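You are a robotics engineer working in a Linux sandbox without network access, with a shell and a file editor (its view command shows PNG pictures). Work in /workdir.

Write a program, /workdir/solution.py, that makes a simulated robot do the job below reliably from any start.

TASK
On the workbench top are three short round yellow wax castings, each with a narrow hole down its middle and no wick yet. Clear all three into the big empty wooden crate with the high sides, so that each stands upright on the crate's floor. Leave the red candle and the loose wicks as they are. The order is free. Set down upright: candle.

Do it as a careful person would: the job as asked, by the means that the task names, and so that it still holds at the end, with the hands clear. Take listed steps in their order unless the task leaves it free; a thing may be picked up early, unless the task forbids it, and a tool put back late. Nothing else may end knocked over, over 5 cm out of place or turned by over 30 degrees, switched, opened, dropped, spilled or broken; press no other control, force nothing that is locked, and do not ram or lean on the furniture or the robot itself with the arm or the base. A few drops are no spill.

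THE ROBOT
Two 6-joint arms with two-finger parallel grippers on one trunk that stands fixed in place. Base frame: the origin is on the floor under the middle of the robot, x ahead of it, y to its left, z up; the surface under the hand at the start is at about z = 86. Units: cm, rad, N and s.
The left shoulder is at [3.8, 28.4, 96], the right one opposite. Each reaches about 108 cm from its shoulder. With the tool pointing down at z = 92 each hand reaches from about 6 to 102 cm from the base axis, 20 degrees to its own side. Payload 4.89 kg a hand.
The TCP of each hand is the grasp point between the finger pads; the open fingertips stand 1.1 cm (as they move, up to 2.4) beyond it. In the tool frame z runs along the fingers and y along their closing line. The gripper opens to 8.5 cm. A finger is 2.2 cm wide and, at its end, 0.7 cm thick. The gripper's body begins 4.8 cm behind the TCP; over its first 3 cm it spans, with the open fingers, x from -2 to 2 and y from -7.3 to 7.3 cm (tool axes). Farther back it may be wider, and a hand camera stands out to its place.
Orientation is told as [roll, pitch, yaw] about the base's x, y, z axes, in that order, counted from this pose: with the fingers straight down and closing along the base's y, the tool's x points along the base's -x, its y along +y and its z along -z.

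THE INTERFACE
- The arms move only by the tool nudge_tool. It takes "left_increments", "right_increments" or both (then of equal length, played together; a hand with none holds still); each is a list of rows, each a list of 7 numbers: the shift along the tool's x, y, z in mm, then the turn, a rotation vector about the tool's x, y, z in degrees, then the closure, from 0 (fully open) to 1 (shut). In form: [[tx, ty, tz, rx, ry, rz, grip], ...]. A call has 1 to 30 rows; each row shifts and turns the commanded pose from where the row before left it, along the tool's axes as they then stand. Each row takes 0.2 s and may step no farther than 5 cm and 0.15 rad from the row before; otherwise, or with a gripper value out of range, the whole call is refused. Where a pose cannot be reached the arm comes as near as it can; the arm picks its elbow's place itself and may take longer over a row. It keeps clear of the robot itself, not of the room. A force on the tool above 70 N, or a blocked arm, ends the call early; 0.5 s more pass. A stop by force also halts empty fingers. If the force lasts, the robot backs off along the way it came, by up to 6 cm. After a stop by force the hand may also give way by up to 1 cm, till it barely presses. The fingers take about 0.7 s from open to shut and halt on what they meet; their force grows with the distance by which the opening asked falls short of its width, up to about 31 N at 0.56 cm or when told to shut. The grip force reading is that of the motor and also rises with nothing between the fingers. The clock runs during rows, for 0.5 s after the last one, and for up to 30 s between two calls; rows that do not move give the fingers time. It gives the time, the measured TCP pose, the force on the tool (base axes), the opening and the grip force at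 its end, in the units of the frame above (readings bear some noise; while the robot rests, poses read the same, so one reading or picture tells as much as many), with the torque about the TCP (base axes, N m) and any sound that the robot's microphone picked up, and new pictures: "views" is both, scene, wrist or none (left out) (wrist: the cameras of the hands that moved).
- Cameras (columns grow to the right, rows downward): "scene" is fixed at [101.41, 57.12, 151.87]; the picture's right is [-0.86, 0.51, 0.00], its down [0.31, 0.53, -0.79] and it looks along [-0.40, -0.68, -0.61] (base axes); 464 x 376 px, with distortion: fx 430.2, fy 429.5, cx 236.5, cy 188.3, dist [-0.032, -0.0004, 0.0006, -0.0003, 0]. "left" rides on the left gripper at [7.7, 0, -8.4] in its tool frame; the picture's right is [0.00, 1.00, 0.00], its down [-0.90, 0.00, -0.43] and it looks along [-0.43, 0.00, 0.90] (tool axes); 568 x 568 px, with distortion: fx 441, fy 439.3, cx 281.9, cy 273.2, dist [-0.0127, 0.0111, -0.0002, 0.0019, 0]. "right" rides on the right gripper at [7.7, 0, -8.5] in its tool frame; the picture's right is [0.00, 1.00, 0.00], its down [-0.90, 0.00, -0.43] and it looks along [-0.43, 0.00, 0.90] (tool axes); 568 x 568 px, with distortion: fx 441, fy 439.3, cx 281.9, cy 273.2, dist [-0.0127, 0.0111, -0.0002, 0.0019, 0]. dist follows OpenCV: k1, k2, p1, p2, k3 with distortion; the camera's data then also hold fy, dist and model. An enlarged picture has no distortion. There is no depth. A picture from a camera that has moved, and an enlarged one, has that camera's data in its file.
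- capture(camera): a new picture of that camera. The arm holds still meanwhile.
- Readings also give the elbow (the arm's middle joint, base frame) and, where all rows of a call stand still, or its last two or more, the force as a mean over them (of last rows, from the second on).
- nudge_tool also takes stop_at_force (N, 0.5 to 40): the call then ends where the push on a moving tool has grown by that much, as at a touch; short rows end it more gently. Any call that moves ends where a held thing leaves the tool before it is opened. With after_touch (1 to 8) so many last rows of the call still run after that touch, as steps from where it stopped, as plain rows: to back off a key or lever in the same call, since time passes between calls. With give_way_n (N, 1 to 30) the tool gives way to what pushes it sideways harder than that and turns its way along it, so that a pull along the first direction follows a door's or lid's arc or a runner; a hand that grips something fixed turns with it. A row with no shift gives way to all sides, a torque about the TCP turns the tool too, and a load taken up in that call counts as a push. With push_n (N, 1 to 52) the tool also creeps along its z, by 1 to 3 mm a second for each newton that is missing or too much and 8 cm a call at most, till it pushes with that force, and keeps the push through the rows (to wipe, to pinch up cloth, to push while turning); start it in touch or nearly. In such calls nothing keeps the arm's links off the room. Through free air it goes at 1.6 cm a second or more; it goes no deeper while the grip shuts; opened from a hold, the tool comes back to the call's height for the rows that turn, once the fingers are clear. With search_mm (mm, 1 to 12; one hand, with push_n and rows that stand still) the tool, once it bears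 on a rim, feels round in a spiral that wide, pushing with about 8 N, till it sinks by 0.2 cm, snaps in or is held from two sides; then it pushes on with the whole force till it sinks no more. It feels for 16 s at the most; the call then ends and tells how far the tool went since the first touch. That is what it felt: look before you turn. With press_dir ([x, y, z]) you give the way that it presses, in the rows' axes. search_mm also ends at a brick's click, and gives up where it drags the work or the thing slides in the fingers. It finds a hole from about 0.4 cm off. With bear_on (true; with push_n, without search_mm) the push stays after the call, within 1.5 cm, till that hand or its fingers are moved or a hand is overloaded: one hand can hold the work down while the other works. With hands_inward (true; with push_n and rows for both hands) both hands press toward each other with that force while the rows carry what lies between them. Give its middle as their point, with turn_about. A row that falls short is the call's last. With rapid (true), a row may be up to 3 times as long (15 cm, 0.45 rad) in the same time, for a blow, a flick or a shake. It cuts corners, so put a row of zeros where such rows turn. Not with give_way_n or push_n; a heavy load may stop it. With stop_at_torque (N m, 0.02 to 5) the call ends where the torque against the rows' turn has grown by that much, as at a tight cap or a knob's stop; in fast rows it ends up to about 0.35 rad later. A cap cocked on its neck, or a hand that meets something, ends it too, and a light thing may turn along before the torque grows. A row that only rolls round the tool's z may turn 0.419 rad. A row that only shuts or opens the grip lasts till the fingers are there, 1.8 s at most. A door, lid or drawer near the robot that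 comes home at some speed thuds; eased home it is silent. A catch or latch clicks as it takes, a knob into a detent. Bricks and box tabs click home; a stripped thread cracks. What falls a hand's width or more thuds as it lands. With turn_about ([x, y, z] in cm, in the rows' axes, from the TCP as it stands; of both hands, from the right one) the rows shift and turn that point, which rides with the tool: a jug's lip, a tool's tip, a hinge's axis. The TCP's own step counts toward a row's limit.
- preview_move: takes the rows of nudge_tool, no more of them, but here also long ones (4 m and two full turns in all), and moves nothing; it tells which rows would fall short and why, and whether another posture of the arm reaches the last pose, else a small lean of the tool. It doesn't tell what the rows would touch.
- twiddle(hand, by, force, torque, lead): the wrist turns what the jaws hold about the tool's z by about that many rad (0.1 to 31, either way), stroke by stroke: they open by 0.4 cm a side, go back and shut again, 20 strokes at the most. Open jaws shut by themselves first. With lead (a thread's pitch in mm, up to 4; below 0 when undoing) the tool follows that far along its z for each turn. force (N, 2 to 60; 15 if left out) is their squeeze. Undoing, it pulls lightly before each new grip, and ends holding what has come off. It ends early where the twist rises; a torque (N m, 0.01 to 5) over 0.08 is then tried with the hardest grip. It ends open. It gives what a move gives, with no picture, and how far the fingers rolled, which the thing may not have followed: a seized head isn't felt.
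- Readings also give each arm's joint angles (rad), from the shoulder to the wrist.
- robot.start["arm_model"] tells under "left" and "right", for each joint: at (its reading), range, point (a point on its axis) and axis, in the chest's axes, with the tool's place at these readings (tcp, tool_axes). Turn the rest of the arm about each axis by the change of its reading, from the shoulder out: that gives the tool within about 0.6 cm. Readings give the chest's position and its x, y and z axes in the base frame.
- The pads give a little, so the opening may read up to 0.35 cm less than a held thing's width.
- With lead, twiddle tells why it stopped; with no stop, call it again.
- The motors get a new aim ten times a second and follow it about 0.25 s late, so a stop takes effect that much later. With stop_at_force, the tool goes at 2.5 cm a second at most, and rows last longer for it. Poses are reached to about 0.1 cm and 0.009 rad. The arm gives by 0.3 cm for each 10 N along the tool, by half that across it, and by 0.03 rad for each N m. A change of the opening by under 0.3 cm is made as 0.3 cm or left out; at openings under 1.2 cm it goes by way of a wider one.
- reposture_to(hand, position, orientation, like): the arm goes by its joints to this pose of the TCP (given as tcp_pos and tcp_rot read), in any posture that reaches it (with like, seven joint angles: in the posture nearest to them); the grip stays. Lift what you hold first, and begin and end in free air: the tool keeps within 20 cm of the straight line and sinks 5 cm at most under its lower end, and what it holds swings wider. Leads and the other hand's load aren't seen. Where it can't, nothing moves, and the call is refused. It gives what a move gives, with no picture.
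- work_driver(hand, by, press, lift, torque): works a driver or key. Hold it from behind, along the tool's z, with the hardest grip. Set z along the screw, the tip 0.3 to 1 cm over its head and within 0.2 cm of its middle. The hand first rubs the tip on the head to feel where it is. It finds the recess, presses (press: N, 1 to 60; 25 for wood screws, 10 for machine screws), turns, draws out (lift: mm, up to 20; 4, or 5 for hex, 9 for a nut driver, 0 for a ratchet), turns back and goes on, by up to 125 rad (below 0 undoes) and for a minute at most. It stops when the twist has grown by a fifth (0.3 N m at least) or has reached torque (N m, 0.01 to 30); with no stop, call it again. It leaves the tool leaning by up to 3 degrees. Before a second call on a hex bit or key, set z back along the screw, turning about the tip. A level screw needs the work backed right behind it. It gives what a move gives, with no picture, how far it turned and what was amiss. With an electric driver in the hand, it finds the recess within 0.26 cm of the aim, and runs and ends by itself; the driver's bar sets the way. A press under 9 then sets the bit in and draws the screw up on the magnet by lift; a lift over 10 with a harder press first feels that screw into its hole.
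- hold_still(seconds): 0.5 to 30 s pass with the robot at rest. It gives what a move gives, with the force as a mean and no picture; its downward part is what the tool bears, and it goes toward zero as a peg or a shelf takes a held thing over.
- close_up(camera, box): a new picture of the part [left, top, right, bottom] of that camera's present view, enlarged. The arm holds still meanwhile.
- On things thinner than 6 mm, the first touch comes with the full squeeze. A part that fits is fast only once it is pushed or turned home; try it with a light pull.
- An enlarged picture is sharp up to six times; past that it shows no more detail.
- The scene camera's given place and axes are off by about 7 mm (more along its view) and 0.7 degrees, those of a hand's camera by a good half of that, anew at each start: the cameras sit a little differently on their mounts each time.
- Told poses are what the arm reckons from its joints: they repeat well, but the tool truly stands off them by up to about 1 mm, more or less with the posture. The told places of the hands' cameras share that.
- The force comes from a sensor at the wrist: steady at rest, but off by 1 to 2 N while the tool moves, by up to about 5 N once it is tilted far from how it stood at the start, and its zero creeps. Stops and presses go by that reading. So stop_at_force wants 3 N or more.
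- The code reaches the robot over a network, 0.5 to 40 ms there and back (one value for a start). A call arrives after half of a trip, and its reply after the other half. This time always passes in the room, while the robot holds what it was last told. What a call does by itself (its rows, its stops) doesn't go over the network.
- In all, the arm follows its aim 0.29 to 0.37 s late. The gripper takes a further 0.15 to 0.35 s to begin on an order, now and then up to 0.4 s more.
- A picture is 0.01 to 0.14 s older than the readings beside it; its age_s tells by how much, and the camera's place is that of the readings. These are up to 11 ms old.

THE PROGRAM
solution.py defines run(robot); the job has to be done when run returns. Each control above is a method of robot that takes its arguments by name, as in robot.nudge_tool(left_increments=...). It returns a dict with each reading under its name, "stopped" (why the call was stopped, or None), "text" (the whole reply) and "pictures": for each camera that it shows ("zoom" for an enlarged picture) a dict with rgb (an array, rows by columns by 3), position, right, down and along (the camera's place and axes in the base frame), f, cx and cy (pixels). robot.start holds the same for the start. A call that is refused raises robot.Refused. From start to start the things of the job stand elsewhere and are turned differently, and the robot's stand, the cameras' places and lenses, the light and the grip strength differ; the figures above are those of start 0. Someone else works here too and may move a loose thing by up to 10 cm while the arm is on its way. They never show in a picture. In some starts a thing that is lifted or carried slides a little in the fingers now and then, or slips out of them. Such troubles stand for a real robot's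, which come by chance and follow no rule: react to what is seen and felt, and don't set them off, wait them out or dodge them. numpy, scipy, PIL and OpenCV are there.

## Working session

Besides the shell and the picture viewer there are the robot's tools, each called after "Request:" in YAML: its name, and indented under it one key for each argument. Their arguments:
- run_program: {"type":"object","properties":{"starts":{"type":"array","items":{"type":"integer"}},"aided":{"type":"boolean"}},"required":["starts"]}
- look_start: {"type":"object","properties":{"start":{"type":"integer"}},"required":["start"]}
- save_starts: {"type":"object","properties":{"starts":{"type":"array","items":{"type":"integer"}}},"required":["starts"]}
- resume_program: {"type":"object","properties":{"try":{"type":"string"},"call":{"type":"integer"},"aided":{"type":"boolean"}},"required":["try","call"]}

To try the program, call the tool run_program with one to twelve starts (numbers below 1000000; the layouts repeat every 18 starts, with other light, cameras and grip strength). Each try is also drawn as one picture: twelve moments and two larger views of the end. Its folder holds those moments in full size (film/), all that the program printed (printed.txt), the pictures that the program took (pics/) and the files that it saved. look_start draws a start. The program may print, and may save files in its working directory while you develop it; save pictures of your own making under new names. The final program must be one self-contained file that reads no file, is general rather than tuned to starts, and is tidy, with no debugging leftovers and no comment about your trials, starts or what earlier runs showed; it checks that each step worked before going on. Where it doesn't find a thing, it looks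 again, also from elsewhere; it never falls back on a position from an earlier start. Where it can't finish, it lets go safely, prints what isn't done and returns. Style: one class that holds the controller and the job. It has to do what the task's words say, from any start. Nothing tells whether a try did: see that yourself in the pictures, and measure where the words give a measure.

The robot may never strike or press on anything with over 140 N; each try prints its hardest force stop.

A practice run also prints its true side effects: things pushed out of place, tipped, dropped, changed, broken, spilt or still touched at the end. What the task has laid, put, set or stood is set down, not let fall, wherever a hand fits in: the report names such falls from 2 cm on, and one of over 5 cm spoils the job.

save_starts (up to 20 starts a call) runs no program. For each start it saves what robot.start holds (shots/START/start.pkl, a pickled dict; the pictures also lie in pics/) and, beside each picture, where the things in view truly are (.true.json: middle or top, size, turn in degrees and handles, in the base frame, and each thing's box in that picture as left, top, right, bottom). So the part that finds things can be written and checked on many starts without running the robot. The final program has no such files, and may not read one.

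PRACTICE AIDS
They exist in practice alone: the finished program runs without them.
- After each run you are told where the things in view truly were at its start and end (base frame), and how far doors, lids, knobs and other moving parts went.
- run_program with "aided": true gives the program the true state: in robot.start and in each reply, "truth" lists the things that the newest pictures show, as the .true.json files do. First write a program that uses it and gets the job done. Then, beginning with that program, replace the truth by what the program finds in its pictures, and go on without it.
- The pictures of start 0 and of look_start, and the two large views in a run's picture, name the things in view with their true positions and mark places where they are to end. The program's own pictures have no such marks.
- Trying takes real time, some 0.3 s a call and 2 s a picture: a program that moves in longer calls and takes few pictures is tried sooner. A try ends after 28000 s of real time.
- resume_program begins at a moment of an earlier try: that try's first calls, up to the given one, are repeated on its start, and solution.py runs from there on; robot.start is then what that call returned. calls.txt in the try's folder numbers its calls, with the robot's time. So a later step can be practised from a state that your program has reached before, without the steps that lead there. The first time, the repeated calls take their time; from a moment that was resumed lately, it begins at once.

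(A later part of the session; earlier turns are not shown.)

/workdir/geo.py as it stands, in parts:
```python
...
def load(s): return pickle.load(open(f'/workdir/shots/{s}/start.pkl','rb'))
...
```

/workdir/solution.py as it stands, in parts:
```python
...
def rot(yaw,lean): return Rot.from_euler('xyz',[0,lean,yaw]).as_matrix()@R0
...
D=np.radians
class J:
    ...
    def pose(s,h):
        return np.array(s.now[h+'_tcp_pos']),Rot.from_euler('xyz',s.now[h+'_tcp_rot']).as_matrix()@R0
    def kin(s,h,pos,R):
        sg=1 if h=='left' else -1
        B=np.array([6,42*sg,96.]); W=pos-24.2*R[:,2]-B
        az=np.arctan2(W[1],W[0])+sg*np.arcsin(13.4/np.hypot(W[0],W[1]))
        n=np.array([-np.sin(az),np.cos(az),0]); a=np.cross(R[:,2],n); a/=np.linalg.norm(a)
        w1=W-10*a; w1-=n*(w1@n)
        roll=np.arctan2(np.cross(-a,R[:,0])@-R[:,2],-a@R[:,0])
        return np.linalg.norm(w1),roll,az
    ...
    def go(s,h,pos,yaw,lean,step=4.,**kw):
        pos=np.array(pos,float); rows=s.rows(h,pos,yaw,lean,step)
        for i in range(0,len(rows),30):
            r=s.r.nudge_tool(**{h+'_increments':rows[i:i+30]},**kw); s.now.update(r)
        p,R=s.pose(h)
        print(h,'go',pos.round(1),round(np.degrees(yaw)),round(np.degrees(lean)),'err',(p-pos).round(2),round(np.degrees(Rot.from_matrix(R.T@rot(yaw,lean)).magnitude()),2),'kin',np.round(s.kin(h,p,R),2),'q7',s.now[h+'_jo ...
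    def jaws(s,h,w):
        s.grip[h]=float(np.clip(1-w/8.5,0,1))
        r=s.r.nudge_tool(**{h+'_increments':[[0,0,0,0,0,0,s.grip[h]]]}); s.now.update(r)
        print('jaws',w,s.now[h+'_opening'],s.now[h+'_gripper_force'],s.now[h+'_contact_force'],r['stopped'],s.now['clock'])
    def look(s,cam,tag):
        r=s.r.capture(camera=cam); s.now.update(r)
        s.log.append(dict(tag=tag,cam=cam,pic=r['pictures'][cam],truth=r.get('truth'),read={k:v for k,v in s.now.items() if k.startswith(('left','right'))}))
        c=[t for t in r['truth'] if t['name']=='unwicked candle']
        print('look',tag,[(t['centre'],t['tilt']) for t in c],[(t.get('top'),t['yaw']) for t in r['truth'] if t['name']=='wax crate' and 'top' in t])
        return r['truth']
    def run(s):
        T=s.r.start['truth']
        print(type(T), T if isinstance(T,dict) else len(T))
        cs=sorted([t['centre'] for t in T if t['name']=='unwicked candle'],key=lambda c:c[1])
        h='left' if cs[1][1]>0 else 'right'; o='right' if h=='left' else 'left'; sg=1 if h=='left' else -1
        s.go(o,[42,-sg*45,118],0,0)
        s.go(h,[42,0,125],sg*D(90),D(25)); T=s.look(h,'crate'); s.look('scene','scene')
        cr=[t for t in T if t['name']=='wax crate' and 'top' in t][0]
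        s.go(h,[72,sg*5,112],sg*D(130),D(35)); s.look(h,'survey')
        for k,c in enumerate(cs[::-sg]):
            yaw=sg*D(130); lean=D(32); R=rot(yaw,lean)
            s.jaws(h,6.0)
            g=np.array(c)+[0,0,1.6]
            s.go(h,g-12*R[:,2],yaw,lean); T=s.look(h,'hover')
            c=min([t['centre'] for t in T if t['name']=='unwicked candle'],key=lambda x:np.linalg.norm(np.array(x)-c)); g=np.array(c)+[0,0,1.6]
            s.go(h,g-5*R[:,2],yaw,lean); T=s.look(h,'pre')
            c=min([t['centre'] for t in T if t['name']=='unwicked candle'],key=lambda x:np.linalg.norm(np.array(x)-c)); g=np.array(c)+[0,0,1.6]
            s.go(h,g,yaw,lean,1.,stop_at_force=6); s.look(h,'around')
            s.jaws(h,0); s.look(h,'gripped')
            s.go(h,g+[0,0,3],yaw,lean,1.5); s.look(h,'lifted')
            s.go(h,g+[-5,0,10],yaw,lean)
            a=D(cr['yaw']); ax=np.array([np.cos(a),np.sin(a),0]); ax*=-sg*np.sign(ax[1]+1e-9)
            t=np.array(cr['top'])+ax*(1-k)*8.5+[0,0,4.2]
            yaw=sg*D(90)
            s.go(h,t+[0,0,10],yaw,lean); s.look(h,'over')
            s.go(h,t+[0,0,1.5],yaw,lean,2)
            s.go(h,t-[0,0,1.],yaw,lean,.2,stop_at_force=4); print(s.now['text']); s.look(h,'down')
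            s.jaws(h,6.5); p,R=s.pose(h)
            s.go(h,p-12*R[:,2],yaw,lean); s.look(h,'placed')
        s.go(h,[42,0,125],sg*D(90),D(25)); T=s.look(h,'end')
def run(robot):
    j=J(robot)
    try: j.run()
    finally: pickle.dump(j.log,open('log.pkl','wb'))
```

View /workdir/runs/002_start0/film.png

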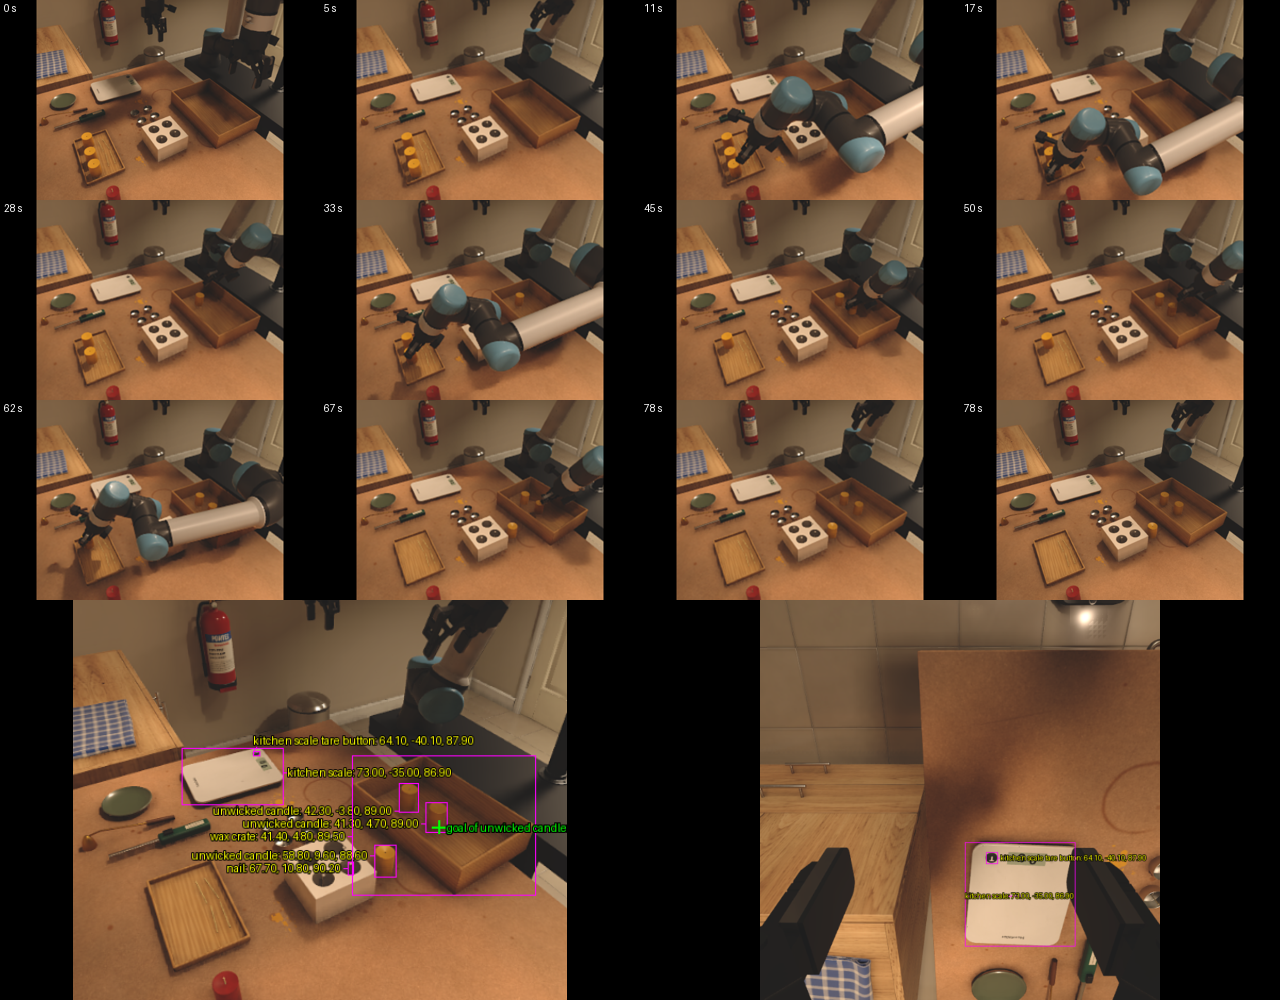

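```bash
cd /workdir; cat > dev/mont.py <<'E'
import sys,pickle,cv2,numpy as np
def mont(ims,labels,out,cols=4,size=400):
    rows=(len(ims)+cols-1)//cols
    M=np.zeros((rows*size,cols*size,3),np.uint8)
    for i,(im,l) in enumerate(zip(ims,labels)):
        if im.ndim==2: im=np.dstack([im]*3)
        k=size/max(im.shape[:2]); t=cv2.resize(np.ascontiguousarray(im),None,fx=k,fy=k,interpolation=cv2.INTER_AREA if k<1 else cv2.INTER_CUBIC)[:size,:size].copy()
        cv2.putText(t,str(l),(4,14),0,.45,(255,255,255),1)
        M[i//cols*size:i//cols*size+t.shape[0],i%cols*size:i%cols*size+t.shape[1]]=t
    cv2.imwrite(out,M[...,::-1])
if __name__=='__main__':
    L=pickle.load(open(sys.argv[1]+'/log.pkl','rb'))
    idx=[int(x) for x in sys.argv[2].split(',')]
    mont([L[i]['pic']['rgb'] for i in idx],[f"{i} {L[i]['tag']}" for i in idx],'/workdir/m.png')
E
python3 dev/mont.py runs/002_start0 0,2,3,4,5,6,7,8,10,15,23,24
```

```text
(no output)
```

View /workdir/m.png

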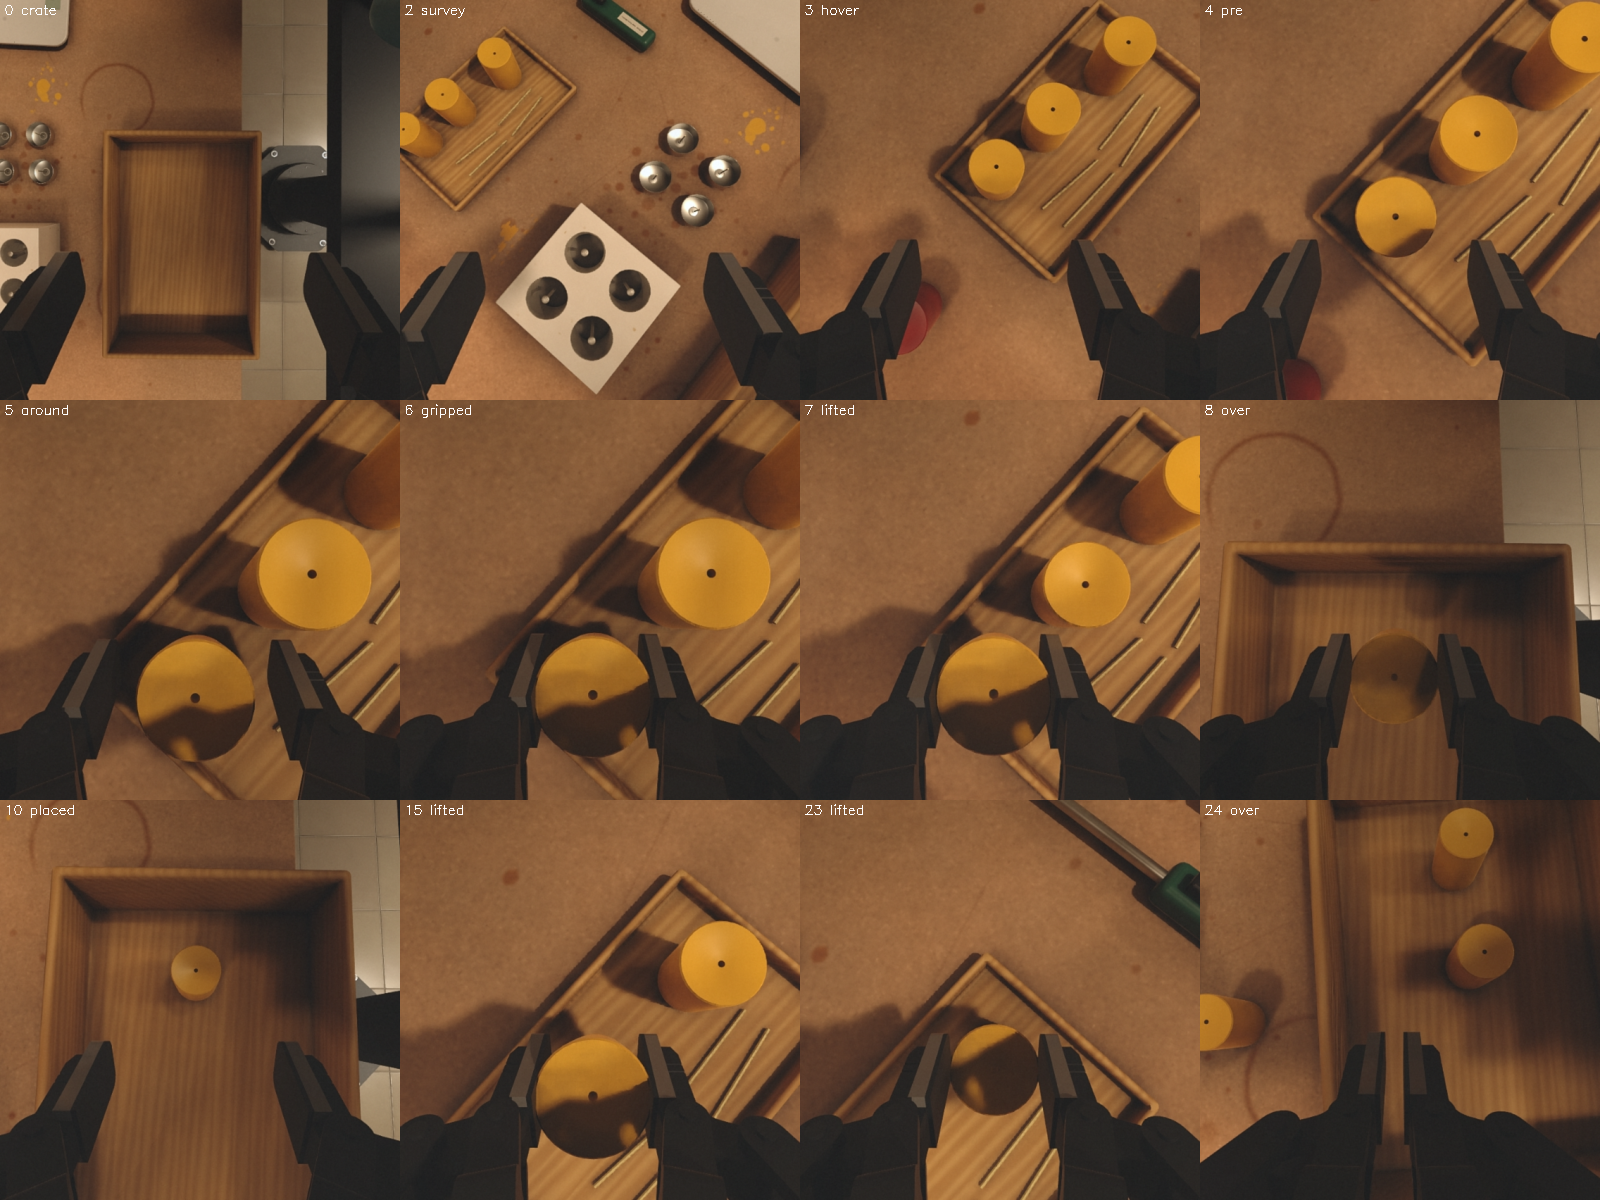

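```bash
cd /workdir; python3 - <<'E'
import pickle,cv2,numpy as np,sys
sys.path.insert(0,'dev')
from mont import mont
L=pickle.load(open('runs/002_start0/log.pkl','rb'))
def ortho(p,z,x0,x1,y0,y1,k=25):
    X,Y=np.meshgrid(np.arange(x0,x1,1/k),np.arange(y0,y1,1/k),indexing='ij')
    P=np.stack([X,Y,np.full_like(X,z)],-1)-p['position']
    zz=P@p['along'];x=P@p['right']/zz;y=P@p['down']/zz
    k1,k2,p1,p2,k3=p['dist'];r2=x*x+y*y;f=1+k1*r2+k2*r2*r2
    u=p['f']*(x*f+2*p1*x*y+p2*(r2+2*x*x))+p['cx'];v=p['fy']*(y*f+p1*(r2+2*y*y)+2*p2*x*y)+p['cy']
    return cv2.remap(p['rgb'],u.astype('f4'),v.astype('f4'),cv2.INTER_LINEAR)
ims=[];lab=[]
for z in (86.8,87.2,87.6,88.0):
    a=ortho(L[2]['pic'],z,84,102,-10,8)[...,0];b=ortho(L[23]['pic'],z,84,102,-10,8)[...,0]
    ims.append(np.dstack([a,b,b]));lab.append(z)
mont(ims,lab,'m.png',2,600)
E
```

```text
(no output)
```

View /workdir/m.png

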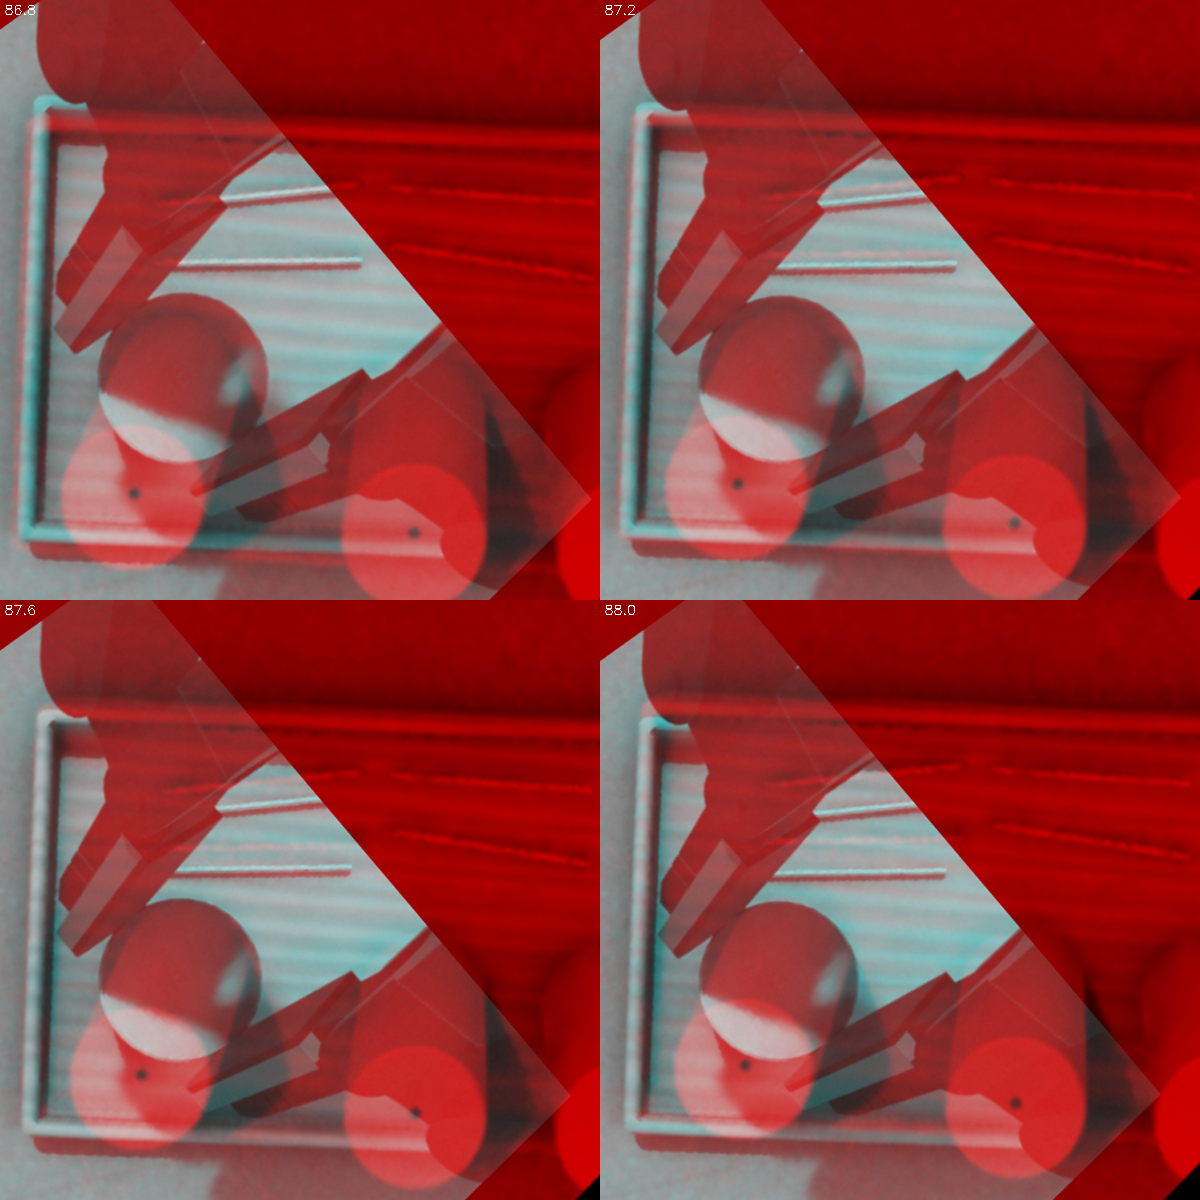

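```bash
cd /workdir; python3 - <<'E'
s=open('solution.py').read()
i=s.index("    def run(s):")
s=s[:i]+'''    def handpts(s,w):
        y=w/2; tip=np.sqrt(5.75**2-(y-0.57)**2)-3.3; P=[]
        for dy,dz,hx,r in [(.38,.35,.75,.4),(.38,1.1,.75,.4),(.45,1.9,.75,.45),(.6,2.7,.8,.6),(.9,3.6,.7,.8),(1.6,4.5,.7,.8),(2.5,5.1,.7,.7)]:
            P+=[[x,sg*(y+dy),tip-dz,r] for x in(-hx,0,hx) for sg in(1,-1)]
        return np.array(P)
    def clear(s,pos,R,w,others):
        H=s.handpts(w); P=pos+H[:,:3]@R.T; m=9
        for c in others:
            d=P-c; a=np.abs(d[:,2])-2.6; b=np.hypot(d[:,0],d[:,1])-1.85
            m=min(m,(np.hypot(np.maximum(a,0),np.maximum(b,0))+np.minimum(np.maximum(a,b),0)-H[:,3]).min())
        return m
    def grippos(s,c,R): 
        p=np.array(c)-0.42*R[:,2]; p[2]=c[2]-1+2.3*-R[2,2]+1.1*abs(R[2,0]); return p
    def plan(s,c,others,pref):
        best=None
        for h in('left','right'):
            for lean in D([30,36,42]):
                for yaw in D(np.arange(0,360,10)):
                    R=rot(yaw,lean); g=s.grippos(c,R)
                    k=[s.kin(h,p,R) for p in(g,g+4*UP,g-12*R[:,2])]
                    if max(x[0] for x in k)>80.3 or max(abs(x[1]) for x in k)>2.85 or len({np.sign(x[1]) for x in k})>1 or abs(k[0][1])<1.5: continue
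                    cl=min(s.clear(g-t*R[:,2],R,5.8,others) for t in(0,1,2,3,4))
                    sc=min(cl,1.3)-2*(lean-D(30))-.3*(h!=pref)-.02*max(0,k[0][0]-74)-.1*abs(abs(k[0][1])-2.4)
                    if best is None or sc>best[0]: best=(sc,h,yaw,lean,cl)
        print('plan',best); return best[1:4]
    def run(s):
        T=s.r.start['truth']
        cands=lambda T:[np.array(t['centre']) for t in T if t['name']=='unwicked candle']
        crate=lambda T:[t for t in T if t['name']=='wax crate' and 'top' in t][0]
        cs=sorted(cands(T),key=lambda c:c[1])
        h='left' if cs[1][1]>0 else 'right'; o='right' if h=='left' else 'left'; sg=1 if h=='left' else -1
        s.go(o,[42,-sg*45,118],0,0)
        s.go(h,[42,0,128],sg*D(90),D(25)); T=s.look(h,'crate'); s.look('scene','scene')
        s.go(h,[cs[1][0]-10,cs[1][1]+sg*5,112],sg*D(130),D(30)); T=s.look(h,'survey')
        for n in range(6):
            cr=crate(T); cs=cands(T); todo=[c for c in cs if np.abs(c-cr['top'])[:2].max()>15]
            if not todo: break
            c=max(todo,key=lambda c:sg*c[1]); others=[x for x in cs if x is not c]
            if [t for t in T if t['name']=='unwicked candle' and t['tilt']>10]: print('TOPPLED'); break
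            h2,yaw,lean=s.plan(c,others,h)
            if h2!=h:
                s.go(h,[42,sg*45,118],sg*D(90),D(25)); h=h2; sg=-sg
            R=rot(yaw,lean); s.jaws(h,5.8); near=lambda T,c:min(cands(T),key=lambda x:np.linalg.norm(x-c))
            s.go(h,s.grippos(c,R)-13*R[:,2],yaw,lean); T=s.look(h,'hover')
            if np.linalg.norm(near(T,c)-c)>.5: print('MOVED at hover'); continue
            g=s.grippos(c,R)
            s.go(h,g-5*R[:,2],yaw,lean); T=s.look(h,'pre')
            if np.linalg.norm(near(T,c)-c)>.5: print('MOVED at pre'); s.go(h,g-13*R[:,2],yaw,lean); continue
            s.go(h,g,yaw,lean,1.,stop_at_force=6); T=s.look(h,'around')
            if np.linalg.norm(near(T,c)-c)>.5: print('MOVED at around'); s.go(h,g-13*R[:,2],yaw,lean); continue
            s.jaws(h,0); s.look(h,'gripped')
            def held(tag):
                T=s.look(h,tag); p,_=s.pose(h); print('HOLD',tag,(near(T,p)-p-(c-g)).round(1),s.now[h+'_opening'],s.now[h+'_gripper_force']); return T
            s.go(h,g+[0,0,3],yaw,lean,1.5); T=held('lifted')
            if s.now[h+'_opening']>3: s.go(h,g+[-5,0,11],yaw,lean); T=held('high')
            cr=crate(T); k=3-len(todo)
            a=D(cr['yaw']); ax=np.array([np.cos(a),np.sin(a),0]); ax*=-sg*np.sign(ax[1]+1e-9)
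            t=np.array(cr['top'])+ax*(1-k)*8+[0,0,4.1]; y2=sg*D(90)
            if s.now[h+'_opening']>3: s.go(h,t+[0,0,11],y2,lean); T=held('over')
            if np.linalg.norm(np.array(crate(T)['top'])-cr['top'])>.5: print('CRATE MOVED'); t=t+crate(T)['top']-cr['top']; s.go(h,t+[0,0,11],y2,lean)
            if s.now[h+'_opening']>3: s.go(h,t+[0,0,4.5],y2,lean,2); T=held('low')
            if s.now[h+'_opening']>3: s.go(h,t-[0,0,1.],y2,lean,.3,stop_at_force=4); T=s.look(h,'down')
            if s.now[h+'_opening']<3: print('LOST')
            s.jaws(h,5.8); p,R=s.pose(h)
            s.go(h,p+10*UP,s.yaw(h,p,R),lean); T=s.look(h,'placed')
        s.go(h,[42,0,128],sg*D(90),D(25)); T=s.look(h,'end'); s.look('scene','scene_end')
'''+s[s.index("def run(robot)"):]
open('solution.py','w').write(s)
E
```

```text
(no output)
```

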